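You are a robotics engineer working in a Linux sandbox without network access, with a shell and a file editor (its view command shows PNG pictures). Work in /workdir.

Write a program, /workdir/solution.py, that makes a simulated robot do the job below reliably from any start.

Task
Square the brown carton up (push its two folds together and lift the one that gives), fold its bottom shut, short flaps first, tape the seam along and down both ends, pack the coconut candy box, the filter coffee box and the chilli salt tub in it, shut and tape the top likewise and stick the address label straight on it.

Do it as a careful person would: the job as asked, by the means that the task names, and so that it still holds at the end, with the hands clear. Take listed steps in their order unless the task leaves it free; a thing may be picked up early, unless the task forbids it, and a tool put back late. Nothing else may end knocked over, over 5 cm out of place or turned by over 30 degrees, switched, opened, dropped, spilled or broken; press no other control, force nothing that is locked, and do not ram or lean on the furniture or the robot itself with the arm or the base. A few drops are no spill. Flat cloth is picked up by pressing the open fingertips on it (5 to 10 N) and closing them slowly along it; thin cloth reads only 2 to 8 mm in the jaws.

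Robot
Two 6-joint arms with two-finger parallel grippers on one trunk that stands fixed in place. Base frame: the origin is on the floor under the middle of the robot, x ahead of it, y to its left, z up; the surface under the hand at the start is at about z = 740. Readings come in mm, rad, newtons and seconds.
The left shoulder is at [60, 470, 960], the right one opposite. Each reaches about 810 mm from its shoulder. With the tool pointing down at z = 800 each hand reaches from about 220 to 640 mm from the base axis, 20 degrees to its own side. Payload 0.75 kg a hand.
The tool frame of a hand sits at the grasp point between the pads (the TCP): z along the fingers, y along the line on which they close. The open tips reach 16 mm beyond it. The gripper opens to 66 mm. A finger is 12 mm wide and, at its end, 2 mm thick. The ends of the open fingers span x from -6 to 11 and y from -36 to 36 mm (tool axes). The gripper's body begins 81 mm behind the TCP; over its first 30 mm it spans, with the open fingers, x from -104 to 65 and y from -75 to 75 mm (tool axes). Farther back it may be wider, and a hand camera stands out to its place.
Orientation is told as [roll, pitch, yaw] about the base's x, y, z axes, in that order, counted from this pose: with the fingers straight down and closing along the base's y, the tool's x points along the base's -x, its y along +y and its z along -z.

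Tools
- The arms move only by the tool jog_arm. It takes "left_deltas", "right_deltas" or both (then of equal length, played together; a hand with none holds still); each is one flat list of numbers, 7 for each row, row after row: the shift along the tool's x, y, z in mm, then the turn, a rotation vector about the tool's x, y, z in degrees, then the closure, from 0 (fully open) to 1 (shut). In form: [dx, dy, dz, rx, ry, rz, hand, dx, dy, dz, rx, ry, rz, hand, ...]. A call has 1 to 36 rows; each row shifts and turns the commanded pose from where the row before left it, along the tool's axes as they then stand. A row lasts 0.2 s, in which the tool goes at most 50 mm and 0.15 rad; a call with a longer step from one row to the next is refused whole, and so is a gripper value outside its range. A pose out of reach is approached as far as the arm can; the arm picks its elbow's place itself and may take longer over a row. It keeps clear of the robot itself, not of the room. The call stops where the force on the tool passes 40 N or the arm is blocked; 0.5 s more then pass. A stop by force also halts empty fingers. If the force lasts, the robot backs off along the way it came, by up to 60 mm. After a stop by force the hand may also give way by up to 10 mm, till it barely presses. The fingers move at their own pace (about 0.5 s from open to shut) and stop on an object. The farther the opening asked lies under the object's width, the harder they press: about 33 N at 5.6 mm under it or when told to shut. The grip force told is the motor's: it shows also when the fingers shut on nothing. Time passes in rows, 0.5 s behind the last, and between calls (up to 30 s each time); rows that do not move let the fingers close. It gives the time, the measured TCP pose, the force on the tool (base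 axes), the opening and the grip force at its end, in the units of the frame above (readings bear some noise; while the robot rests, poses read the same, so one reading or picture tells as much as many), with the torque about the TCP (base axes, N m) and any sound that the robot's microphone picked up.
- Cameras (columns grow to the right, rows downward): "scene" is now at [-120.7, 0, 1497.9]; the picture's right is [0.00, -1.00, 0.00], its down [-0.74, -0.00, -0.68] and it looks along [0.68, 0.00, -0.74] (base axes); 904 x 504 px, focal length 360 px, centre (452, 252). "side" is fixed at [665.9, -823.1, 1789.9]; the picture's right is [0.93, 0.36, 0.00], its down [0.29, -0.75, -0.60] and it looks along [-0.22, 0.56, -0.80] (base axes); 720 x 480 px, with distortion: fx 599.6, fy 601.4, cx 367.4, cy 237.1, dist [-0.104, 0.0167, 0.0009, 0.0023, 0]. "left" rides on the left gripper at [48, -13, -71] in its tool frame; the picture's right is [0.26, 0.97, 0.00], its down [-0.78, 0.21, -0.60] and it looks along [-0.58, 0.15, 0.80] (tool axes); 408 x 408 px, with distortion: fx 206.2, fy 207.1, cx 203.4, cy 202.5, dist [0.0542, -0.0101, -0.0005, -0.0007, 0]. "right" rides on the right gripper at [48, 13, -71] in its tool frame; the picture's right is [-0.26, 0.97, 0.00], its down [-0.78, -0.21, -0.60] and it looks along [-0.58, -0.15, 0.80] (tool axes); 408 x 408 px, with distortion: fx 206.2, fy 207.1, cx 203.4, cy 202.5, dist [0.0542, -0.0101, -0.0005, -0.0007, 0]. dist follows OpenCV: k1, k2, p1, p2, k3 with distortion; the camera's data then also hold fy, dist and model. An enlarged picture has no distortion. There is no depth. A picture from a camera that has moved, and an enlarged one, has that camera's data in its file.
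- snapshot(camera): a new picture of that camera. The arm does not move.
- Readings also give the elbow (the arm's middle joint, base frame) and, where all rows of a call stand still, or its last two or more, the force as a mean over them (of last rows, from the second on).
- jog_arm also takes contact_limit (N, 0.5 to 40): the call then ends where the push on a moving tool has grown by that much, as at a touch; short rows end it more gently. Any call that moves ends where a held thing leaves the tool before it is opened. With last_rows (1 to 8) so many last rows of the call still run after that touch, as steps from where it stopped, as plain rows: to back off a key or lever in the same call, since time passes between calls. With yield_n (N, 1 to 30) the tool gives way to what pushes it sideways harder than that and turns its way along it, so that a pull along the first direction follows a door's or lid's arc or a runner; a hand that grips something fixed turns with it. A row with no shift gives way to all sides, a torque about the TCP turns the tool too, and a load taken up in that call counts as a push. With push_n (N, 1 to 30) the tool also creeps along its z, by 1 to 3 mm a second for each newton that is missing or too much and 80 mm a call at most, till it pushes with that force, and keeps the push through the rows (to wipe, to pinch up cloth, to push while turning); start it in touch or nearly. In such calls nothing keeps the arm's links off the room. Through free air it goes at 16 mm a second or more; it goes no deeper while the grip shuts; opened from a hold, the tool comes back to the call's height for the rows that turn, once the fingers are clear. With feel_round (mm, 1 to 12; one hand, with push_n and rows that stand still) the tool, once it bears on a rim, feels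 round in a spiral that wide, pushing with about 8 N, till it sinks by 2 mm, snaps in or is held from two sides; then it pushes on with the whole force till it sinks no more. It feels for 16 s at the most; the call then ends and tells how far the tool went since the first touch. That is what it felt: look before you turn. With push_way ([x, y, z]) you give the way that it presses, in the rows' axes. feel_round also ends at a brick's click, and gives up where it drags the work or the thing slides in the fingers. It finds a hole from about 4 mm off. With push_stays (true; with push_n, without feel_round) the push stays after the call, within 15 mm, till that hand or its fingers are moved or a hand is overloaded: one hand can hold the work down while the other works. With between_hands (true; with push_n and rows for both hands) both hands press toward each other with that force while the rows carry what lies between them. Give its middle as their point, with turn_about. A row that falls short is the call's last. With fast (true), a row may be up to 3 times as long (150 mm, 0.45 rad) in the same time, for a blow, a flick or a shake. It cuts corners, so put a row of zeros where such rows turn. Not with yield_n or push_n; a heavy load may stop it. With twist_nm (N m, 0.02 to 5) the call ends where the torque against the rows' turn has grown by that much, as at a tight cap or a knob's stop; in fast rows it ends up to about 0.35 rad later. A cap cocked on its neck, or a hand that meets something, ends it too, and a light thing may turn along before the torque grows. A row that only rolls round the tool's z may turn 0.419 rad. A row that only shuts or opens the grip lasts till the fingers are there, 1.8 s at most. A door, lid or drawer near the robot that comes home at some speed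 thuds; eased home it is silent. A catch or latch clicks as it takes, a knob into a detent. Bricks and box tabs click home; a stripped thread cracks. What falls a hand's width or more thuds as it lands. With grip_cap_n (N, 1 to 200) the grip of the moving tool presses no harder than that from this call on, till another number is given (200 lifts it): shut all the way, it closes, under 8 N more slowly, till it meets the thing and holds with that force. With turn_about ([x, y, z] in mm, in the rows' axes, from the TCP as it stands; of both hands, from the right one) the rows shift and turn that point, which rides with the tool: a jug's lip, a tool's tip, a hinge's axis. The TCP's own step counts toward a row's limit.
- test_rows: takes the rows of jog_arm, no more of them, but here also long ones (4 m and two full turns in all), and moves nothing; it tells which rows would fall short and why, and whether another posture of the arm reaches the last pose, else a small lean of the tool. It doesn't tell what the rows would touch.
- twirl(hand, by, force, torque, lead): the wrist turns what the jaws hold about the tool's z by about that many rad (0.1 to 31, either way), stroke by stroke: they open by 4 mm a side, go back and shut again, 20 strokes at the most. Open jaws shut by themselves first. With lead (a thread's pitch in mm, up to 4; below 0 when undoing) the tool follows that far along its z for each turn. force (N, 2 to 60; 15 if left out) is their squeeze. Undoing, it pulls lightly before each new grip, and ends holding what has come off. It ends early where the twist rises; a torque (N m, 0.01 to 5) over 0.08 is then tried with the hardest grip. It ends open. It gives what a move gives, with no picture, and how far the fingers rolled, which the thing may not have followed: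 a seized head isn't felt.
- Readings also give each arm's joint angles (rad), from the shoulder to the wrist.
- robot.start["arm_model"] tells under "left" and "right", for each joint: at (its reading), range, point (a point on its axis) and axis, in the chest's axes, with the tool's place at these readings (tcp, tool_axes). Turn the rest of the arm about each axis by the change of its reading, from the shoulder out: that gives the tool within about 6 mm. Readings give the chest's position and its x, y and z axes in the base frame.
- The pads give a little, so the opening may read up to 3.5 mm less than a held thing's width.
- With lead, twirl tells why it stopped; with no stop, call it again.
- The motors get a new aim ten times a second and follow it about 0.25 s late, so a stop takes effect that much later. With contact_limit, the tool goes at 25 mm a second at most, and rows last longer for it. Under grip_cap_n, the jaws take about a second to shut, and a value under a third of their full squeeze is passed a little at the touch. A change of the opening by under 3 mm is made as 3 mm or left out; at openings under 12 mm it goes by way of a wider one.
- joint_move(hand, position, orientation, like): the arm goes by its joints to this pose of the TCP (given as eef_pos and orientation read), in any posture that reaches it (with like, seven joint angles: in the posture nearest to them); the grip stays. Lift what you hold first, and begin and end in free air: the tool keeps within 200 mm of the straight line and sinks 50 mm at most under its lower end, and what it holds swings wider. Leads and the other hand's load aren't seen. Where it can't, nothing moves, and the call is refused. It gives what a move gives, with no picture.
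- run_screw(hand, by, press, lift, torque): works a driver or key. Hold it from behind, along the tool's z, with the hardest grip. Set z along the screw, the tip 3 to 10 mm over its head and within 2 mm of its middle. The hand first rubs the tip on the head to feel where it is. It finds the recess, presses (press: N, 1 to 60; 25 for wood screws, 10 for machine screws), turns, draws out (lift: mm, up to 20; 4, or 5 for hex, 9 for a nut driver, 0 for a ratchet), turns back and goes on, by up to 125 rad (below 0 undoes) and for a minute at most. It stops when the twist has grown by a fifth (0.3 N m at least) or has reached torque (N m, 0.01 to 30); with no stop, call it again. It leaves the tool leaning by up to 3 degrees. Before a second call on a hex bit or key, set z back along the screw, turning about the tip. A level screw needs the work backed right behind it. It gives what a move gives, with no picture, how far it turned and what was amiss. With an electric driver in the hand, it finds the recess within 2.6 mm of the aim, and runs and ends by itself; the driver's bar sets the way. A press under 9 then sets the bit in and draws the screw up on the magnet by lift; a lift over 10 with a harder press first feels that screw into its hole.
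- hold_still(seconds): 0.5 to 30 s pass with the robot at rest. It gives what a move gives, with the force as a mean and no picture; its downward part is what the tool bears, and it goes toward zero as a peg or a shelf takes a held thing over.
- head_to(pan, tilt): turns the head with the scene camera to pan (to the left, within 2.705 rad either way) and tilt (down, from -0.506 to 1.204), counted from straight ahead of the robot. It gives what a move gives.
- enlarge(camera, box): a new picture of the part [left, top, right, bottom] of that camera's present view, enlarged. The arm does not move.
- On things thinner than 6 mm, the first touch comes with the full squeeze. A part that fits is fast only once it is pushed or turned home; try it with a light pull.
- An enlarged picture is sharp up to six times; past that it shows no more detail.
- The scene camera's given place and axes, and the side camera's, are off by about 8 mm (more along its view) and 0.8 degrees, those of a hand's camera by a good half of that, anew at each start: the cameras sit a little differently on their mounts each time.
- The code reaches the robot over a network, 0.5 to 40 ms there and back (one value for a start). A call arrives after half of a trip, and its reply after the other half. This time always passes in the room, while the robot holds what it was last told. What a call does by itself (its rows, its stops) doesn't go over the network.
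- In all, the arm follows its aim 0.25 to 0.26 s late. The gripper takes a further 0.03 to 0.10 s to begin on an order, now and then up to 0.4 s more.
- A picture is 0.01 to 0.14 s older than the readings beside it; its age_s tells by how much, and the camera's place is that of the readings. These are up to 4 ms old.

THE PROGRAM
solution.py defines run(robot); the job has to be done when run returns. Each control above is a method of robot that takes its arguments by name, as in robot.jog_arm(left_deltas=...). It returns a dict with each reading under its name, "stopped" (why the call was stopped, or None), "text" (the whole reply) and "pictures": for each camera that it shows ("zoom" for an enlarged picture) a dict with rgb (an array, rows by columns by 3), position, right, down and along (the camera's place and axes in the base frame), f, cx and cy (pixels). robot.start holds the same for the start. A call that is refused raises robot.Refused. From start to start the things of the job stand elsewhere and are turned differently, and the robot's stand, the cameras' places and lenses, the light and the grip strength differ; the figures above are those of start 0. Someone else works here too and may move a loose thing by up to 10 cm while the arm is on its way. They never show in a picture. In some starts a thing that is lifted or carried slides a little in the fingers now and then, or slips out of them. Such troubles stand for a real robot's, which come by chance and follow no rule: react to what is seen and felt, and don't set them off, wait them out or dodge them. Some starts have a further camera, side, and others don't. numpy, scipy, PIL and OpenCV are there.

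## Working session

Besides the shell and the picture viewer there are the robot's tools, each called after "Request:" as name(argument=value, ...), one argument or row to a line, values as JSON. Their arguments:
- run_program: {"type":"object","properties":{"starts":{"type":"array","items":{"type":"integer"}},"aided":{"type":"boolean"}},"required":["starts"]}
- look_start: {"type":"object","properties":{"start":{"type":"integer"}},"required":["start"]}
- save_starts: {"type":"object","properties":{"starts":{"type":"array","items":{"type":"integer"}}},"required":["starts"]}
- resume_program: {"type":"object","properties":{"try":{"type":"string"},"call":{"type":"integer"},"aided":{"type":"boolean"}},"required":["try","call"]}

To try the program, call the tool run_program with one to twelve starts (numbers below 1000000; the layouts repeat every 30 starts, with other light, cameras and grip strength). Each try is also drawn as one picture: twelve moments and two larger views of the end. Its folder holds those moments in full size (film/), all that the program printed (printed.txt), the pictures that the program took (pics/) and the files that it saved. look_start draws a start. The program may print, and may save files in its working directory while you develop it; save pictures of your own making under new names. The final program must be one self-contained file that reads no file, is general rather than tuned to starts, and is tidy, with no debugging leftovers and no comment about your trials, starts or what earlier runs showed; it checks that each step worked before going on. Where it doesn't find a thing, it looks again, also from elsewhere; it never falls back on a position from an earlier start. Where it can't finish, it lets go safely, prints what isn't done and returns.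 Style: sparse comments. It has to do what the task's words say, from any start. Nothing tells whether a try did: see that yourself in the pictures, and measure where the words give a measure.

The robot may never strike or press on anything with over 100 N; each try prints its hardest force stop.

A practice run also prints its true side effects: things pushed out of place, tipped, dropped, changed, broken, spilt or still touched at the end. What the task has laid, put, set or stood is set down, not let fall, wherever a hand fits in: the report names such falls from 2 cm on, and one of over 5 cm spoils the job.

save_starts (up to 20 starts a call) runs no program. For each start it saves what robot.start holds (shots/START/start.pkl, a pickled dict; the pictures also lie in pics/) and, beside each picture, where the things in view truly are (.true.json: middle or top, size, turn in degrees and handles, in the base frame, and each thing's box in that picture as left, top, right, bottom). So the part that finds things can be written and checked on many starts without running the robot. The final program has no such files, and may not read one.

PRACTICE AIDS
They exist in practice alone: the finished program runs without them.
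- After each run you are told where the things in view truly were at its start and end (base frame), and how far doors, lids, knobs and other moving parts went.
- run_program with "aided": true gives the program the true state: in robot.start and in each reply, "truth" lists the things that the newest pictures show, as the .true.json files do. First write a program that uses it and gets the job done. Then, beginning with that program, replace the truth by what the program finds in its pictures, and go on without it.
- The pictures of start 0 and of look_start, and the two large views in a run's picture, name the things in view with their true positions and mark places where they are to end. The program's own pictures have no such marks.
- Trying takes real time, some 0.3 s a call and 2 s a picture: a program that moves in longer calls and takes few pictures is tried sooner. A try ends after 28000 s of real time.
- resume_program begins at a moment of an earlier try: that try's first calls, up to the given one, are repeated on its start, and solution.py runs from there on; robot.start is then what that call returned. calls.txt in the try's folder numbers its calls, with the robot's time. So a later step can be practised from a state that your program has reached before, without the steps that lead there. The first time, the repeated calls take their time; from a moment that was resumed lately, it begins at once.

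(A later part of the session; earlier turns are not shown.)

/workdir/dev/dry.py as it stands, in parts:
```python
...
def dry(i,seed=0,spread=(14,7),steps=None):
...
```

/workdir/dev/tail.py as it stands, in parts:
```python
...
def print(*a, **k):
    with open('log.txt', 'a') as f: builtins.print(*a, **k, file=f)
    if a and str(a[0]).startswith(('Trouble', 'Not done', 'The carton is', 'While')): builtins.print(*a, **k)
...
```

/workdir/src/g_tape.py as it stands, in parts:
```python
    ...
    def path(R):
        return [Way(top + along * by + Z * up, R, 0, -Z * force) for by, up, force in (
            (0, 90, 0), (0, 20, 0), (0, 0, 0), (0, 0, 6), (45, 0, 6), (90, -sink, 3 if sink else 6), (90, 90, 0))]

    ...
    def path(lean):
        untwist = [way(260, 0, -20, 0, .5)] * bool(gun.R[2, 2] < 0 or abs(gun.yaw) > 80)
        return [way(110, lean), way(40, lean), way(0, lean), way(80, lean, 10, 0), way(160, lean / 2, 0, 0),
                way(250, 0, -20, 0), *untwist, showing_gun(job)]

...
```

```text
truly, at the start (base frame, mm): brown carton middle [450.0, -120.0, 742.0], turned -90.0 degrees; coconut candy box middle [573.0, 41.0, 757.0], turned 162.0 degrees; brown carton inside top [405.0, -120.0, 823.0], turned -90.0 degrees; filter coffee box middle [383.0, 49.0, 760.0], turned -111.0 degrees; chilli salt tub middle [466.0, 280.0, 763.0], turned 131.0 degrees; address label middle [555.0, 160.0, 815.0], turned -90.0 degrees; brown carton left bottom flap middle [363.0, -90.0, 748.0], turned to 0.0 degrees (shut 90.0, open 0.0); brown carton front bottom flap middle [359.0, -120.0, 742.0], turned to 0.0 degrees (shut 90.0, open 0.0); label feeder middle [581.0, 160.0, 777.0], turned -90.0 degrees; brown carton back bottom flap middle [359.0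, -280.0, 751.0], turned to 0.0 degrees (shut 90.0, open 0.0); brown carton left wall middle [450.0, -90.0, 748.0], turned to 2.0 degrees (shut 90.0, open 0.0); brown carton right bottom flap middle [363.0, -310.0, 745.0], turned to -0.0 degrees (shut 90.0, open 0.0); brown carton back wall middle [450.0, -280.0, 751.0], turned to 178.0 degrees (shut 90.0, open 0.0); brown carton left top flap middle [537.0, -90.0, 748.0], turned to 0.0 degrees (shut 90.0, open 0.0); brown carton right wall middle [450.0, -310.0, 745.0], turned to 2.0 degrees (shut 90.0, open 0.0); brown carton front top flap middle [541.0, -120.0, 742.0], turned to 0.0 degrees (shut 90.0, open 0.0)
truly, at the end (base frame, mm): brown carton middle [447.0, -216.0, 792.0], turned -91.0 degrees; coconut candy box middle [380.0, -156.0, 764.0], turned -178.0 degrees; brown carton inside top [365.0, -215.0, 748.0], turned -91.0 degrees; filter coffee box middle [398.0, -226.0, 766.0], turned -179.0 degrees; chilli salt tub middle [312.0, -218.0, 767.0], turned -16.0 degrees; address label middle [329.0, -218.0, 845.0], turned 180.0 degrees; brown carton right top flap middle [364.0, -286.0, 839.0], turned to 90.5 degrees (shut 90.0, open 0.0); brown carton front top flap middle [406.0, -215.0, 843.0], turned to 90.3 degrees (shut 90.0, open 0.0); brown carton back top flap middle [324.0, -214.0, 843.0], turned to 90.3 degrees (shut 90.0, open 0.0); brown carton right wall middle [363.0, -327.0, 792.0], turned to 89.8 degrees (shut 90.0, open 0.0); brown carton left top flap middle [366.0, -144.0, 839.0], turned to 90.0 degrees (shut 90.0, open 0.0)
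truly, parts that move: brown carton left bottom flap turns from 90 (shut) to 0 (open) degrees: 0 at the start, 0 to 107.1 on the way, 89.7 at the end; brown carton front bottom flap turns from 90 (shut) to 0 (open) degrees: 0 at the start, 0 to 90.3 on the way, 90 at the end; brown carton back bottom flap turns from 90 (shut) to 0 (open) degrees: 0 at the start, 0 to 90.5 on the way, 90 at the end; brown carton left wall turns from 90 (shut) to 0 (open) degrees: 2 at the start, 2 to 135 on the way, 89.8 at the end; brown carton right bottom flap turns from 90 (shut) to 0 (open) degrees: -0 at the start, -0 to 156.1 on the way, 89.7 at the end; brown carton back wall turns from 90 (shut) to 0 (open) degrees: 178 at the start, 45 to 178 on the way, 90.2 at the end; brown carton left top flap turns from 90 (shut) to 0 (open) degrees: 0 at the start, -1.2 to 106.4 on the way, 90 at the end; brown carton right wall turns from 90 (shut) to 0 (open) degrees: 2 at the start, 2 to 135 on the way, 89.8 at the end
The carton is packed, taped and labelled.

start 177: the program ran to its end; ended at 447 s after 301 calls; force stops 3, the hardest at 49 N; side effects: none; picture: runs/098_start177/film.png
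truly, at the start (base frame, mm): brown carton middle [351.0, -158.0, 742.0], turned -84.0 degrees; coconut candy box middle [317.0, 57.0, 757.0], turned -12.0 degrees; brown carton inside top [307.0, -163.0, 823.0], turned -84.0 degrees; filter coffee box middle [333.0, 348.0, 760.0], turned -7.0 degrees; chilli salt tub middle [297.0, 253.0, 763.0], turned -5.0 degrees; address label middle [457.0, 79.0, 815.0], turned -91.0 degrees; label feeder middle [483.0, 79.0, 777.0], turned -91.0 degrees; brown carton left wall middle [348.0, -128.0, 748.0], turned to 2.0 degrees (shut 90.0, open 0.0); brown carton left bottom flap middle [261.0, -138.0, 748.0], turned to 0.0 degrees (shut 90.0, open 0.0); brown carton front bottom flap middle [260.0, -168.0, 742.0], turned to 0.0 degrees (shut 90.0, open 0.0); brown carton left top flap middle [435.0, -119.0, 748.0], turned to 0.0 degrees (shut 90.0, open 0.0); brown carton front top flap middle [442.0, -148.0, 742.0], turned to 0.0 degrees (shut 90.0, open 0.0); brown carton back wall middle [368.0, -317.0, 751.0], turned to 178.0 degrees (shut 90.0, open 0.0); brown carton back bottom flap middle [278.0, -327.0, 751.0], turned to 0.0 degrees (shut 90.0, open 0.0); brown carton back top flap middle [459.0, -307.0, 751.0], turned to 0.0 degrees (shut 90.0, open 0.0); brown carton right top flap middle [459.0, -337.0, 745.0], turned to -0.0 degrees (shut 90.0, open 0.0)
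truly, at the end (base frame, mm): brown carton middle [281.0, -212.0, 871.0], turned -94.0 degrees; coconut candy box middle [317.0, 57.0, 757.0], turned -12.0 degrees; brown carton inside top [363.0, -217.0, 916.0], turned -94.0 degrees; filter coffee box middle [333.0, 348.0, 760.0], turned -7.0 degrees; chilli salt tub middle [297.0, 253.0, 763.0], turned -5.0 degrees; address label middle [457.0, 79.0, 815.0], turned -91.0 degrees; brown carton right bottom flap middle [357.0, -285.0, 917.0], turned to 91.8 degrees (shut 90.0, open 0.0); brown carton front bottom flap middle [322.0, -214.0, 922.0], turned to 90.3 degrees (shut 90.0, open 0.0); brown carton back bottom flap middle [404.0, -213.0, 922.0], turned to 90.3 degrees (shut 90.0, open 0.0); brown carton left bottom flap middle [369.0, -143.0, 918.0], turned to 90.0 degrees (shut 90.0, open 0.0); brown carton right wall middle [356.0, -325.0, 871.0], turned to 92.2 degrees (shut 90.0, open 0.0); brown carton back wall middle [445.0, -216.0, 871.0], turned to 87.8 degrees (shut 90.0, open 0.0); brown carton left wall middle [370.0, -102.0, 871.0], turned to 92.2 degrees (shut 90.0, open 0.0)
truly, parts that move: brown carton left wall turns from 90 (shut) to 0 (open) degrees: 2 at the start, 2 to 135 on the way, 92.2 at the end; brown carton left bottom flap turns from 90 (shut) to 0 (open) degrees: 0 at the start, 0 to 105.6 on the way, 90 at the end; brown carton front bottom flap turns from 90 (shut) to 0 (open) degrees: 0 at the start, 0 to 90.3 on the way, 90.3 at the end; brown carton left top flap turns from 90 (shut) to 0 (open) degrees: 0 at the start, 0 to 0 on the way, -0 at the end; brown carton front top flap turns from 90 (shut) to 0 (open) degrees: 0 at the start, -1.5 to 1 on the way, 0.6 at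 the end; brown carton back wall turns from 90 (shut) to 0 (open) degrees: 178 at the start, 45 to 178 on the way, 87.8 at the end; brown carton back bottom flap turns from 90 (shut) to 0 (open) degrees: 0 at the start, 0 to 90.5 on the way, 90.3 at the end; brown carton back top flap turns from 90 (shut) to 0 (open) degrees: 0 at the start, 0 to 3.3 on the way, 0.9 at the end
Trouble turning the carton upright: stopped in row 3 (left hand): the force on the tool passed its limit at 49 N (the readings are from after the stop); the commanded pose is now the measured one.
Trouble turning the carton upright: stopped in row 3 (left hand): the force on the tool passed its limit at 49 N (the readings are from after the stop); the commanded pose is now the measured one.
Trouble turning the carton upright: stopped in row 3 (left hand): the force on the tool passed its limit at 45 N (the readings are from after the stop); the commanded pose is now the measured one.
Not done: turning the carton upright, packing the goods, folding the top shut, taping the top, sticking the label on.

start 178: the program ran to its end; ended at 889 s after 587 calls; force stops 0; side effects: none; picture: runs/098_start178/film.png
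truly, at the start (base frame, mm): brown carton middle [366.0, -124.0, 742.0], turned -75.0 degrees; coconut candy box middle [430.0, 154.0, 757.0], turned 10.0 degrees; brown carton inside top [323.0, -135.0, 823.0], turned -75.0 degrees; filter coffee box middle [427.0, 369.0, 760.0], turned -156.0 degrees; chilli salt tub middle [576.0, 68.0, 763.0], turned 114.0 degrees; address label middle [542.0, 268.0, 815.0], turned -91.0 degrees; brown carton left bottom flap middle [274.0, -117.0, 748.0], turned to 0.0 degrees (shut 90.0, open 0.0); brown carton left wall middle [358.0, -95.0, 748.0], turned to 2.0 degrees (shut 90.0, open 0.0); brown carton front bottom flap middle [277.0, -147.0, 742.0], turned to 0.0 degrees (shut 90.0, open 0.0); brown carton left top flap middle [443.0, -73.0, 748.0], turned to 0.0 degrees (shut 90.0, open 0.0); label feeder middle [568.0, 268.0, 777.0], turned -91.0 degrees; brown carton front top flap middle [454.0, -101.0, 742.0], turned to 0.0 degrees (shut 90.0, open 0.0); brown carton back bottom flap middle [318.0, -302.0, 751.0], turned to 0.0 degrees (shut 90.0, open 0.0); brown carton back wall middle [406.0, -279.0, 751.0], turned to 178.0 degrees (shut 90.0, open 0.0); brown carton right bottom flap middle [329.0, -330.0, 745.0], turned to -0.0 degrees (shut 90.0, open 0.0); brown carton right wall middle [414.0, -308.0, 745.0], turned to 2.0 degrees (shut 90.0, open 0.0)
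truly, at the end (base frame, mm): brown carton middle [447.0, -206.0, 792.0], turned -94.0 degrees; coconut candy box middle [383.0, -154.0, 764.0], turned -3.0 degrees; brown carton inside top [365.0, -200.0, 748.0], turned -94.0 degrees; filter coffee box middle [399.0, -215.0, 765.0], turned 177.0 degrees; chilli salt tub middle [313.0, -204.0, 766.0], turned -38.0 degrees; address label middle [327.0, -203.0, 845.0], turned 176.0 degrees; brown carton right top flap middle [359.0, -274.0, 839.0], turned to 90.8 degrees (shut 90.0, open 0.0); brown carton front top flap middle [406.0, -203.0, 843.0], turned to 90.3 degrees (shut 90.0, open 0.0); brown carton back top flap middle [324.0, -203.0, 843.0], turned to 90.3 degrees (shut 90.0, open 0.0); brown carton right wall middle [357.0, -315.0, 792.0], turned to 88.0 degrees (shut 90.0, open 0.0)
truly, parts that move: brown carton left bottom flap turns from 90 (shut) to 0 (open) degrees: 0 at the start, 0 to 108.3 on the way, 89.7 at the end; brown carton left wall turns from 90 (shut) to 0 (open) degrees: 2 at the start, 2 to 135 on the way, 88 at the end; brown carton front bottom flap turns from 90 (shut) to 0 (open) degrees: 0 at the start, 0 to 90.3 on the way, 90 at the end; brown carton left top flap turns from 90 (shut) to 0 (open) degrees: 0 at the start, 0 to 106.3 on the way, 90 at the end; brown carton front top flap turns from 90 (shut) to 0 (open) degrees: 0 at the start, -2.9 to 90.7 on the way, 90.3 at the end; brown carton back bottom flap turns from 90 (shut) to 0 (open) degrees: 0 at the start, 0 to 90.4 on the way, 90 at the end; brown carton back wall turns from 90 (shut) to 0 (open) degrees: 178 at the start, 45 to 178 on the way, 92 at the end; brown carton right bottom flap turns from 90 (shut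) to 0 (open) degrees: -0 at the start, -0 to 157.9 on the way, 89.7 at the end
Trouble packing the goods: the coconut candy box has slipped out of the fingers.
The carton is packed, taped and labelled.

start 179: the program ran to its end; ended at 771 s after 417 calls; force stops 0; side effects: parcel gun is still touched; picture: runs/098_start179/film.png
truly, at the start (base frame, mm): brown carton middle [387.0, -74.0, 742.0], turned -76.0 degrees; coconut candy box middle [374.0, 114.0, 757.0], turned 177.0 degrees; brown carton inside top [344.0, -85.0, 823.0], turned -76.0 degrees; filter coffee box middle [495.0, 302.0, 760.0], turned -157.0 degrees; chilli salt tub middle [333.0, 242.0, 763.0], turned -171.0 degrees; address label middle [539.0, 176.0, 815.0], turned -87.0 degrees; brown carton left bottom flap middle [295.0, -66.0, 748.0], turned to 0.0 degrees (shut 90.0, open 0.0); brown carton front bottom flap middle [298.0, -96.0, 742.0], turned to 0.0 degrees (shut 90.0, open 0.0); brown carton left wall middle [380.0, -45.0, 748.0], turned to 2.0 degrees (shut 90.0, open 0.0); brown carton back bottom flap middle [337.0, -251.0, 751.0], turned to 0.0 degrees (shut 90.0, open 0.0); brown carton back wall middle [426.0, -229.0, 751.0], turned to 178.0 degrees (shut 90.0, open 0.0); brown carton left top flap middle [465.0, -24.0, 748.0], turned to 0.0 degrees (shut 90.0, open 0.0); brown carton right bottom flap middle [348.0, -280.0, 745.0], turned to -0.0 degrees (shut 90.0, open 0.0); brown carton front top flap middle [476.0, -52.0, 742.0], turned to 0.0 degrees (shut 90.0, open 0.0); brown carton right wall middle [433.0, -259.0, 745.0], turned to 2.0 degrees (shut 90.0, open 0.0); brown carton back top flap middle [514.0, -207.0, 751.0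], turned to 0.0 degrees (shut 90.0, open 0.0)
truly, at the end (base frame, mm): brown carton middle [289.0, -203.0, 871.0], turned -94.0 degrees; coconut candy box middle [374.0, 114.0, 757.0], turned 177.0 degrees; brown carton inside top [371.0, -209.0, 916.0], turned -94.0 degrees; filter coffee box middle [495.0, 302.0, 760.0], turned -157.0 degrees; chilli salt tub middle [333.0, 242.0, 763.0], turned -171.0 degrees; address label middle [539.0, 176.0, 815.0], turned -87.0 degrees; brown carton right bottom flap middle [366.0, -281.0, 914.0], turned to 95.6 degrees (shut 90.0, open 0.0); brown carton right wall middle [362.0, -322.0, 871.0], turned to 89.2 degrees (shut 90.0, open 0.0); brown carton back bottom flap middle [412.0, -214.0, 922.0], turned to 90.3 degrees (shut 90.0, open 0.0); brown carton front bottom flap middle [330.0, -206.0, 922.0], turned to 90.3 degrees (shut 90.0, open 0.0); brown carton back wall middle [452.0, -217.0, 871.0], turned to 90.8 degrees (shut 90.0, open 0.0); red tape gun middle [256.0, -401.0, 806.0], turned -37.0 degrees; brown carton right top flap middle [362.0, -322.0, 784.0], turned to -0.1 degrees (shut 90.0, open 0.0); brown carton left bottom flap middle [375.0, -139.0, 918.0], turned to 90.0 degrees (shut 90.0, open 0.0)
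truly, parts that move: brown carton left bottom flap turns from 90 (shut) to 0 (open) degrees: 0 at the start, 0 to 105.3 on the way, 90 at the end; brown carton front bottom flap turns from 90 (shut) to 0 (open) degrees: 0 at the start, 0 to 90.3 on the way, 90.3 at the end; brown carton left wall turns from 90 (shut) to 0 (open) degrees: 2 at the start, 2 to 135 on the way, 89.2 at the end; brown carton back bottom flap turns from 90 (shut) to 0 (open) degrees: 0 at the start, 0 to 90.6 on the way, 90.3 at the end; brown carton back wall turns from 90 (shut) to 0 (open) degrees: 178 at the start, 45 to 178 on the way, 90.8 at the end; brown carton left top flap turns from 90 (shut) to 0 (open) degrees: 0 at the start, 0 to 0.1 on the way, 0.1 at the end; brown carton right bottom flap turns from 90 (shut) to 0 (open) degrees: -0 at the start, -0 to 159.6 on the way, 95.6 at the end; brown carton front top flap turns from 90 (shut) to 0 (open) degrees: 0 at the start, -1.2 to 1.4 on the way, 0.8 at the end
Trouble taping the bottom: the tape gun has slipped out of the fingers.
Trouble taping the bottom: the tape gun does not lie free.
Trouble taping the bottom: the tape gun does not lie free.
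Trouble taping the bottom: the tape gun does not lie free.
Trouble taping the bottom: the tape gun does not lie free.
Trouble taping the bottom: the tape gun does not lie free.
Trouble taping the bottom: the tape gun does not lie free.
Trouble taping the bottom: the tape gun does not lie free.
Not done: taping the bottom, turning the carton upright, packing the goods, folding the top shut, taping the top, sticking the label on.

start 180: the program ran to its end; ended at 868 s after 561 calls; force stops 0; side effects: none; picture: runs/098_start180/film.png
truly, at the start (base frame, mm): brown carton middle [382.0, -109.0, 742.0], turned -57.0 degrees; coconut candy box middle [323.0, 93.0, 757.0], turned 1.0 degrees; brown carton inside top [345.0, -133.0, 823.0], turned -57.0 degrees; filter coffee box middle [441.0, 300.0, 760.0], turned -16.0 degrees; chilli salt tub middle [332.0, 209.0, 763.0], turned -111.0 degrees; address label middle [472.0, 144.0, 815.0], turned -115.0 degrees; label feeder middle [496.0, 133.0, 777.0], turned -115.0 degrees; brown carton left bottom flap middle [292.0, -131.0, 748.0], turned to 0.0 degrees (shut 90.0, open 0.0); brown carton left wall middle [366.0, -84.0, 748.0], turned to 2.0 degrees (shut 90.0, open 0.0); brown carton front bottom flap middle [305.0, -158.0, 742.0], turned to 0.0 degrees (shut 90.0, open 0.0); brown carton left top flap middle [440.0, -37.0, 748.0], turned to 0.0 degrees (shut 90.0, open 0.0); brown carton back bottom flap middle [391.0, -293.0, 751.0], turned to 0.0 degrees (shut 90.0, open 0.0); brown carton front top flap middle [459.0, -60.0, 742.0], turned to 0.0 degrees (shut 90.0, open 0.0); brown carton back wall middle [468.0, -244.0, 751.0], turned to 178.0 degrees (shut 90.0, open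 0.0); brown carton back top flap middle [545.0, -195.0, 751.0], turned to 0.0 degrees (shut 90.0, open 0.0); leaflet middle [728.0, -156.0, 873.0], turned -84.0 degrees
truly, at the end (base frame, mm): brown carton middle [445.0, -207.0, 792.0], turned -90.0 degrees; coconut candy box middle [374.0, -151.0, 764.0], turned 3.0 degrees; brown carton inside top [363.0, -207.0, 748.0], turned -90.0 degrees; filter coffee box middle [397.0, -214.0, 765.0], turned 2.0 degrees; chilli salt tub middle [316.0, -212.0, 767.0], turned 99.0 degrees; address label middle [323.0, -206.0, 845.0], turned -180.0 degrees; brown carton right top flap middle [363.0, -279.0, 838.0], turned to 91.2 degrees (shut 90.0, open 0.0); brown carton front top flap middle [404.0, -207.0, 843.0], turned to 90.2 degrees (shut 90.0, open 0.0); brown carton back top flap middle [322.0, -208.0, 843.0], turned to 90.3 degrees (shut 90.0, open 0.0); brown carton right wall middle [363.0, -320.0, 792.0], turned to 89.5 degrees (shut 90.0, open 0.0); brown carton left top flap middle [363.0, -137.0, 839.0], turned to 90.0 degrees (shut 90.0, open 0.0); red tape gun middle [420.0, -503.0, 769.0], turned 32.0 degrees
truly, parts that move: brown carton left bottom flap turns from 90 (shut) to 0 (open) degrees: 0 at the start, 0 to 106.3 on the way, 89.7 at the end; brown carton left wall turns from 90 (shut) to 0 (open) degrees: 2 at the start, 2 to 135 on the way, 89.5 at the end; brown carton front bottom flap turns from 90 (shut) to 0 (open) degrees: 0 at the start, 0 to 90.3 on the way, 90 at the end; brown carton left top flap turns from 90 (shut) to 0 (open) degrees: 0 at the start, 0 to 106 on the way, 90 at the end; brown carton back bottom flap turns from 90 (shut) to 0 (open) degrees: 0 at the start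, 0 to 90.3 on the way, 90 at the end; brown carton front top flap turns from 90 (shut) to 0 (open) degrees: 0 at the start, -1.8 to 90.5 on the way, 90.2 at the end; brown carton back wall turns from 90 (shut) to 0 (open) degrees: 178 at the start, 45 to 178 on the way, 90.5 at the end; brown carton back top flap turns from 90 (shut) to 0 (open) degrees: 0 at the start, -0.5 to 90.4 on the way, 90.3 at the end
The carton is packed, taped and labelled.

start 181: the program ran to its end; ended at 886 s after 592 calls; force stops 0; side effects: none; picture: runs/098_start181/film.png
truly, at the start (base frame, mm): brown carton middle [400.0, -120.0, 742.0], turned -90.0 degrees; coconut candy box middle [414.0, 44.0, 757.0], turned -22.0 degrees; brown carton inside top [355.0, -120.0, 823.0], turned -90.0 degrees; filter coffee box middle [310.0, 145.0, 760.0], turned 0.0 degrees; chilli salt tub middle [352.0, 266.0, 763.0], turned 110.0 degrees; address label middle [505.0, 160.0, 815.0], turned -90.0 degrees; label feeder middle [531.0, 160.0, 777.0], turned -90.0 degrees; brown carton left bottom flap middle [313.0, -90.0, 748.0], turned to 0.0 degrees (shut 90.0, open 0.0); brown carton front bottom flap middle [309.0, -120.0, 742.0], turned to 0.0 degrees (shut 90.0, open 0.0); brown carton back bottom flap middle [309.0, -280.0, 751.0], turned to 0.0 degrees (shut 90.0, open 0.0); brown carton left wall middle [400.0, -90.0, 748.0], turned to 2.0 degrees (shut 90.0, open 0.0); brown carton back wall middle [400.0, -280.0, 751.0], turned to 178.0 degrees (shut 90.0, open 0.0); brown carton left top flap middle [487.0, -90.0, 748.0], turned to 0.0 degrees (shut 90.0, open 0.0); brown carton front top flap middle [491.0, -120.0, 742.0], turned to 0.0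 degrees (shut 90.0, open 0.0); brown carton back top flap middle [491.0, -280.0, 751.0], turned to 0.0 degrees (shut 90.0, open 0.0)
truly, at the end (base frame, mm): brown carton middle [445.0, -208.0, 792.0], turned -90.0 degrees; coconut candy box middle [375.0, -151.0, 764.0], turned -3.0 degrees; brown carton inside top [363.0, -208.0, 748.0], turned -90.0 degrees; filter coffee box middle [398.0, -214.0, 765.0], turned -1.0 degrees; chilli salt tub middle [312.0, -208.0, 766.0], turned -68.0 degrees; address label middle [323.0, -203.0, 845.0], turned 179.0 degrees; brown carton right top flap middle [365.0, -276.0, 838.0], turned to 91.1 degrees (shut 90.0, open 0.0); brown carton front top flap middle [404.0, -208.0, 843.0], turned to 90.2 degrees (shut 90.0, open 0.0); brown carton back top flap middle [322.0, -202.0, 843.0], turned to 90.3 degrees (shut 90.0, open 0.0); brown carton right wall middle [363.0, -317.0, 792.0], turned to 92.2 degrees (shut 90.0, open 0.0)
truly, parts that move: brown carton left bottom flap turns from 90 (shut) to 0 (open) degrees: 0 at the start, 0 to 106 on the way, 89.7 at the end; brown carton front bottom flap turns from 90 (shut) to 0 (open) degrees: 0 at the start, 0 to 90.4 on the way, 90 at the end; brown carton back bottom flap turns from 90 (shut) to 0 (open) degrees: 0 at the start, 0 to 90.7 on the way, 90 at the end; brown carton left wall turns from 90 (shut) to 0 (open) degrees: 2 at the start, 2 to 135 on the way, 92.2 at the end; brown carton back wall turns from 90 (shut) to 0 (open) degrees: 178 at the start, 45 to 178 on the way, 87.8 at the end; brown carton left top flap turns from 90 (shut) to 0 (open) degrees: 0 at the start, 0 to 106.1 on the way, 90 at the end; brown carton front top flap turns from 90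 (shut) to 0 (open) degrees: 0 at the start, -2 to 90.3 on the way, 90.2 at the end; brown carton back top flap turns from 90 (shut) to 0 (open) degrees: 0 at the start, 0 to 90.4 on the way, 90.3 at the end
The carton is packed, taped and labelled.
```

```bash
cd /workdir; cat mont.py | head -20; for s in 174 177 179; do echo == $s; cat runs/098_start$s/printed.txt | cut -c1-150; done; sed -n '255,301p' runs/098_start177/calls.txt | cut -c1-200 | tr '\n' ';'; ls runs/098_start177/pics | grep -v json | tail -14
```

```text
import sys
from PIL import Image, ImageDraw
# mont.py out cols width files...
out,cols,w=sys.argv[1],int(sys.argv[2]),int(sys.argv[3]); fs=sys.argv[4:]
ims=[Image.open(f).convert('RGB') for f in fs]
ims=[i.resize((w,int(i.height*w/i.width)),Image.LANCZOS) for i in ims]
rows=[ims[i:i+cols] for i in range(0,len(ims),cols)]
W=Image.new('RGB',(cols*w,sum(max(i.height for i in r) for r in rows)))
y=0;k=0
for r in rows:
    for j,i in enumerate(r):
        W.paste(i,(j*w,y)); ImageDraw.Draw(W).text((j*w+3,y+2),fs[k].split('/')[-1][:-4],fill=(255,255,0)); k+=1
    y+=max(i.height for i in r)
W.save(out)
== 174
Trouble packing the goods: the chilli salt tub has been moved.
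Trouble packing the goods: the chilli salt tub has slipped out of the fingers.
Trouble taping the top: the tape gun has slipped out of the fingers.
Trouble taping the top: a pose is out of reach.
Trouble taping the top: a pose is out of reach.
Trouble taping the top: a pose is out of reach.
Trouble taping the top: a pose is out of reach.
Trouble taping the top: a pose is out of reach.
Trouble taping the top: a pose is out of reach.
Trouble taping the top: a pose is out of reach.
Not done: taping the top, sticking the label on.
== 177
Trouble turning the carton upright: stopped in row 3 (left hand): the force on the tool passed its limit at 49 N (the readings are from after the stop
Trouble turning the carton upright: stopped in row 3 (left hand): the force on the tool passed its limit at 49 N (the readings are from after the stop
Trouble turning the carton upright: stopped in row 3 (left hand): the force on the tool passed its limit at 45 N (the readings are from after the stop
Not done: turning the carton upright, packing the goods, folding the top shut, taping the top, sticking the label on.
== 179
Trouble taping the bottom: the tape gun has slipped out of the fingers.
Trouble taping the bottom: the tape gun does not lie free.
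Trouble taping the bottom: the tape gun does not lie free.
Trouble taping the bottom: the tape gun does not lie free.
Trouble taping the bottom: the tape gun does not lie free.
Trouble taping the bottom: the tape gun does not lie free.
Trouble taping the bottom: the tape gun does not lie free.
Trouble taping the bottom: the tape gun does not lie free.
Not done: taping the bottom, turning the carton upright, packing the goods, folding the top shut, taping the top, sticking the label on.
255 391.6 s jog_arm;256 392.5 s jog_arm;257 392.5 s enlarge;258 392.8 s enlarge;259 392.8 s enlarge;260 392.8 s enlarge;261 392.8 s enlarge;262 394.7 s joint_move;263 397.4 s joint_move;264 399.1 s joint_move;265 400.3 s jog_arm;266 401.7 s joint_move;267 404.6 s joint_move;268 406.1 s joint_move;269 407.3 s jog_arm;270 407.3 s enlarge;271 408.8 s jog_arm;272 410.9 s jog_arm;273 412.5 s joint_move;274 414.6 s jog_arm;275 416.0 s joint_move;276 416.1 s enlarge;277 417.2 s joint_move;278 419.0 s joint_move;279 419.7 s jog_arm;280 420.6 s joint_move;281 422.1 s joint_move;282 422.9 s jog_arm;283 422.9 s enlarge;284 424.4 s jog_arm;285 426.5 s jog_arm;286 428.1 s joint_move;287 430.2 s jog_arm;288 431.6 s joint_move;289 431.6 s enlarge;290 432.8 s joint_move;291 434.6 s joint_move;292 435.3 s jog_arm;293 436.2 s joint_move;294 437.6 s joint_move;295 438.4 s jog_arm;296 438.4 s enlarge;297 439.9 s jog_arm;298 442.0 s jog_arm;299 443.6 s joint_move;300 445.7 s jog_arm;301 447.1 s joint_move;227_zoom.png
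238_zoom.png
245_zoom.png
286_zoom.png
296_zoom.png
297_zoom.png
298_zoom.png
299_zoom.png
300_zoom.png
309_zoom.png
316_zoom.png
323_zoom.png
329_zoom.png
337_zoom.png
```

View /workdir/runs/098_start177/film.png

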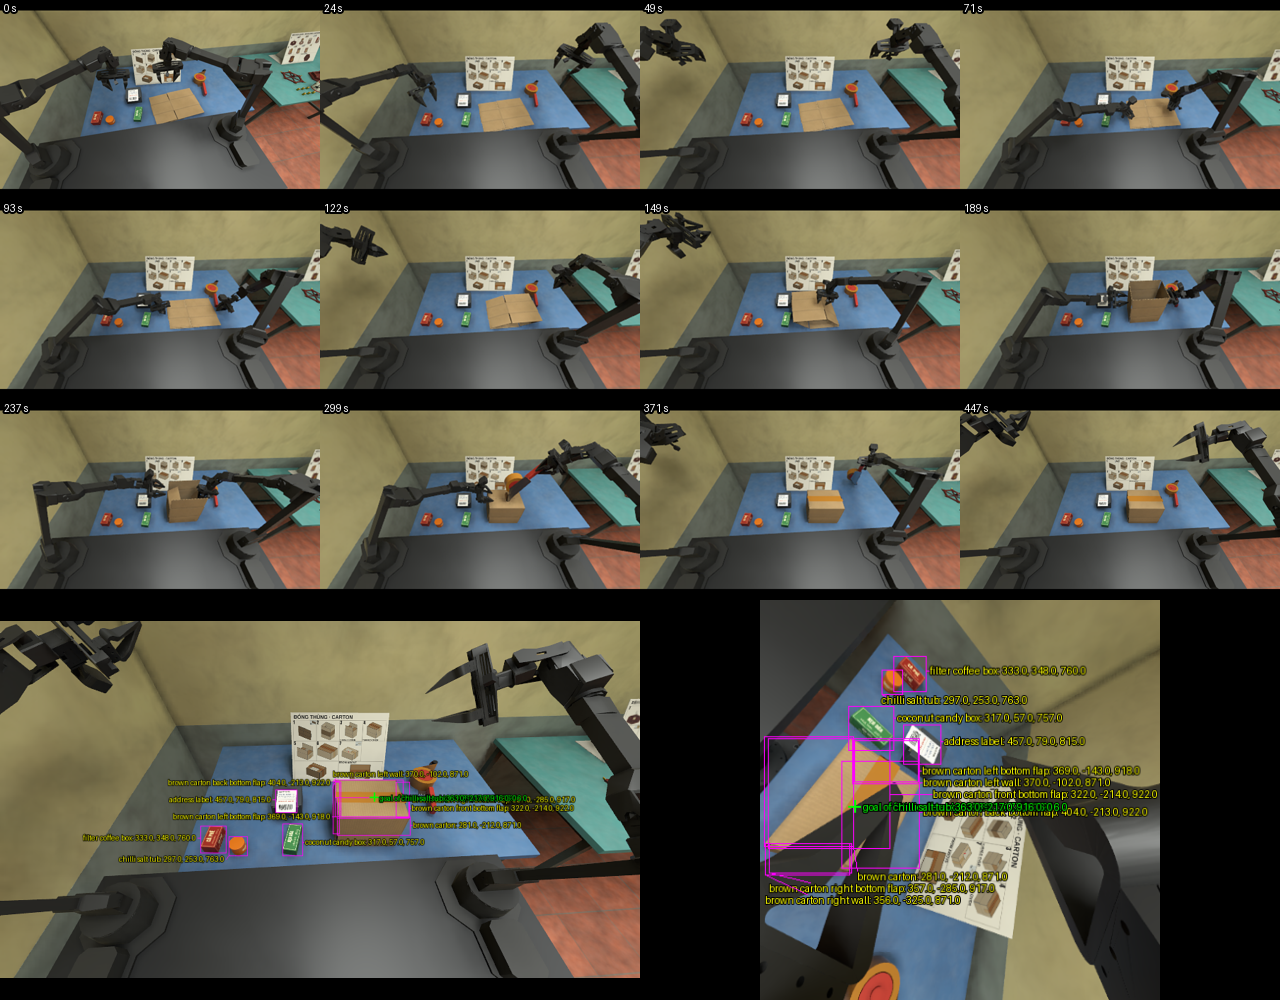

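```bash
cd /workdir && P=runs/098_start177/pics; python3 mont.py v/m.png 2 700 $P/309_zoom.png $P/323_zoom.png && sed -n 40,120p dev/dry.py; cat dev/layouts.py
```

```text
Arm.row=_row
_play=Rig.play
def play(rig,*a,**k):
    W.at=where(); return _play(rig,*a,**k)
Rig.play=play
def jump(arm,q):
    W.at=where()+'/jump'; W.top=54 if W.job.folded else 131
    for u in np.linspace(0,1,12)[1:]: check(arm,arm.plan+(q-arm.plan)*u,True)
    arm.plan=q; arm.motors=q.copy(); arm.goal=arm.way_at(q)
Arm.jump=jump
Rig.settle=lambda *a: 0
def resync(arm): arm.plan,arm.goal=arm.motors,arm.now
Arm.resync=resync
def touch_table(job): job.touches=[1]
def jitter(mm,deg): return vec(*W.rng.uniform(-mm,mm,2),0),Rz(W.rng.uniform(-deg,deg))
def see_flat(job):
    if where()=='make_room':
        W.n+=1
        if W.n==3:
            d,R=jitter(7,3); W.flat=Pose(roomiest_place(job)+d,R)
    job.lying=vec(*W.flat.P[:2],W.flat.yaw,2,0); return W.flat
def see_lying(job,corners,free=0):
    c={(2,8,15):12,(2,20,35,50):22,(40,70,90,112):112,(25,45,75,90,105):91}.get(corners,corners[0])
    job.lying[3]=c; return W.flat,c
def see_box(job,upper,corner=90):
    if W.seen!=(W.step,where()) and where() not in('unmoved','put_in','set_back'):
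        d,R=jitter(*W.spread); job.box=Pose(vec(*job.work[:2],job.box.P[2])+d,R)
    W.seen=(W.step,where()); return job.box
def see_label(job): return job.label
def see_goods(job): job.goods={g:p for g,p in job.goods.items() if g not in job.packed}
def search(rig,find,near=None,height=0): return W.job.gun_home
def find_held_gun(*a): return vec(W.rng.uniform(12,24),W.rng.uniform(-5,5),-3)
def seam_is_bare(job): return where()=='tape'
def bare_spots(*a): return []
def fit_good(sight,good,*a): W.good=good; return W.job.goods[good],1
_pick=pick
def pick(job,arm,grasp,*a): W.good=grasp.good; W.plan.append(arm.side[0]+grasp.good.colour); _pick(job,arm,grasp,*a)
_drag=drag
def drag(job,good):
    W.plan.append('drag'+good.colour); W.good=good; _drag(job,good); job.goods[good]=Pose(vec(*job.left.goal.P[:2],job.goods[good].P[2]),job.goods[good].R)
_li=look_inside
def look_inside(job,good):
    try: _li(job,good)
    except AttributeError: pass
    job.packed.append(good); job.carried=None
def find_held_label(*a): return vec(0,0,0,30)
def check_label(job): pass
def dry(i,seed=0,spread=(14,7),steps=None):
    T=layout(i); W.rng=np.random.default_rng(seed*100+i); W.notes={}; W.n=0; W.seen=0; W.spread=spread; W.plan=[]; W.packed={}
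    rig=Rig.__new__(Rig); rig.arms=[]
    for side in('left','right'):
        a=Arm.__new__(Arm); a.rig,a.side,a.zero,a.mount,a.point,a.load,a.gap=rig,side,np.zeros(6),ZERO,TIP,(ZERO,ZERO),OPEN
        a.outward=Y if side=='left' else -Y; a.goal=Way(gap=OPEN); a.held=None; a.motors=np.r_[PARKED,RESTING]; a.resync(); rig.arms.append(a)
    rig.left,rig.right=rig.arms; rig.wide=Dummy(); rig.wide.origin=vec(-120,0,1498)
    job=W.job=Job(rig); c=T['brown carton inside']; yaw=c['yaw']+90
    W.flat=Pose(vec(*c.get('top',c.get('centre'))[:2],TABLE)+Rz(yaw)@X*45,Rz(yaw))
    job.edge=EDGES.get(i,255); job.work=vec(np.clip(job.edge+90,365,410),WORK_Y,TABLE)
    g=GUNS[i]; job.gun_home=job.gun_left=Pose(vec(g[0],g[1],GUN_HEIGHT),Rz(g[2]))
    job.goods={g:Pose(vec(*T[g.name]['centre']),Rz(T[g.name]['yaw'])) for g in GOODS}
    l=T['address label']; job.label=Pose(vec(*l['centre']),Rz(l['yaw']+90))
    out=[]
    for n,(name,step,_) in enumerate(STEPS[1:],1):
        W.step=f'{n}{step.__name__}'
        try: step(job)
        except Failed as e:
            out.append(f'FAIL {W.step} {[f.function for f in inspect.trace()][1:3]} {str(e)[:70]}')
            job.gun=None
            for a in rig.arms: a.point=TIP; a.motors=np.r_[PARKED,RESTING]; a.resync()
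            if n<=2: job.box=Pose(vec(*job.work[:2],INVERTED),np.eye(3))
            if n==5: job.box,job.folded=Pose(vec(*job.work[:2],UPRIGHT),np.eye(3)),False
            if n==6: job.goods={}
    lim={'things':3,'table':3,'jumpbox':8,'room':4,'swing':20}
    out+=[f'{s}.{a}.{k}={v:.0f}' for (s,a,k),v in W.notes.items() if v<lim[k[2:]]]
    return out
if __name__=='__main__':
    for i in [int(a) for a in sys.argv[1:]] or range(30):
        print(i,*dry(i),W.plan,sep=' | ',flush=True)
import json,glob
def layout(i):
    T={}
    for fn in glob.glob(f'/workdir/shots/{i}/pics/*.true.json'):
        t=json.load(open(fn)); t=t if isinstance(t,list) else t.get('things',t)
        for x in t: T[x['name']]=x
    return T
if __name__=='__main__':
    for i in range(30):
        T=layout(i)
        print(i,*[f"{n.split()[1][:4]} {T[n]['centre'][0]:.0f},{T[n]['centre'][1]:.0f},{T[n]['yaw']:.0f}" if n in T else '-' for n in ('red tape gun','coconut candy box','filter coffee box','chilli salt tub','address label')],sep=' | ')
```

View /workdir/v/m.png

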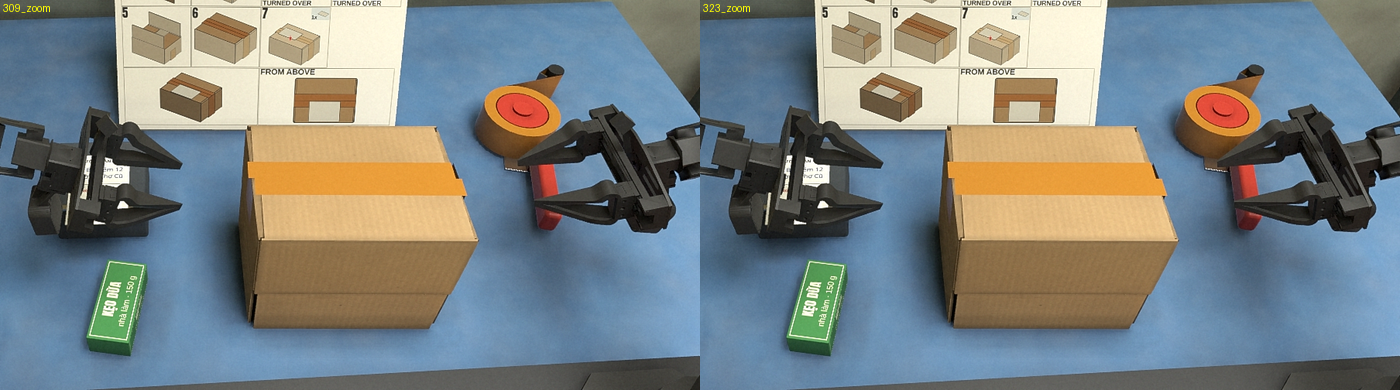

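```bash
cd /workdir && cat > dev/dry2.py <<'EOF'
import sys; sys.path.insert(0,'/workdir/dev')
from dry import *
a,b=int(sys.argv[1]),int(sys.argv[2])
for i in range(a,b):
    worst={}
    for seed in range(3):
        for o in dry(i,seed):
            if o.startswith('FAIL'): worst[o]=0
            else:
                k,v=o.split('='); worst[k]=min(int(v),worst.get(k,99))
    print(i,*[f'{k}={v}' for k,v in worst.items() if 'room' not in k and 'swing' not in k],sep=' ',flush=True)
EOF
(python3 dev/dry2.py 0 15 > /tmp/d1.txt &  python3 dev/dry2.py 15 30 > /tmp/d2.txt; wait); cat /tmp/d1.txt /tmp/d2.txt | cut -c1-330
```

```text
0 5turn_over.turn_over.r-things=0 1square_up.square.l-things=1
1 1square_up.crack.r-things=-6 5turn_over.turn_over.r-things=2
2 1square_up.crack.l-things=3 1square_up.square.l-things=3 3shut.crease/jump.r-jumpbox=6
3 1square_up.square.l-things=0 7shut.crease/jump.r-jumpbox=7
4 6pack.pick.l-things=0
5 1square_up.square.l-things=3
6
7 3shut.crease/jump.r-jumpbox=6
8
9
10
11 FAIL 3shut ['shut', 'fold_short_flaps'] the left arm has no way through [[439.0, -40.0, 983.0], [435.0, -89.0,=0 4tape.run_tape/jump.l-jumpbox=-6
12 5turn_over.turn_over.r-things=0 1square_up.crack.r-things=2
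13 1square_up.crack.r-things=-1 5turn_over.turn_over.r-things=0
14 5turn_over.turn_over.r-things=0
15 1square_up.square.l-things=3
16 3shut.crease/jump.r-jumpbox=5 6pack.pick.l-things=2
17
18 3shut.crease/jump.r-jumpbox=5
19 1square_up.square.l-things=1 5turn_over.turn_over.r-things=0 1square_up.crack.r-things=-4
20
21
22
23 3shut.crease/jump.r-jumpbox=5
24 1square_up.withdraw.r-things=-3 1square_up.crack.r-things=-12 1square_up.square.r-things=1 3shut.crease/jump.r-jumpbox=5
25 1square_up.square.l-things=-2 6pack.pick.l-things=3
26 1square_up.square.l-things=2 1square_up.crack.l-things=1
27 1square_up.square.l-things=3 2stand.stand.l-things=1 7shut.crease/jump.r-jumpbox=7 5turn_over.turn_over.l-things=-5 3shut.crease/jump.r-jumpbox=4
28 3shut.crease/jump.r-jumpbox=7 7shut.crease/jump.r-jumpbox=8
29
```

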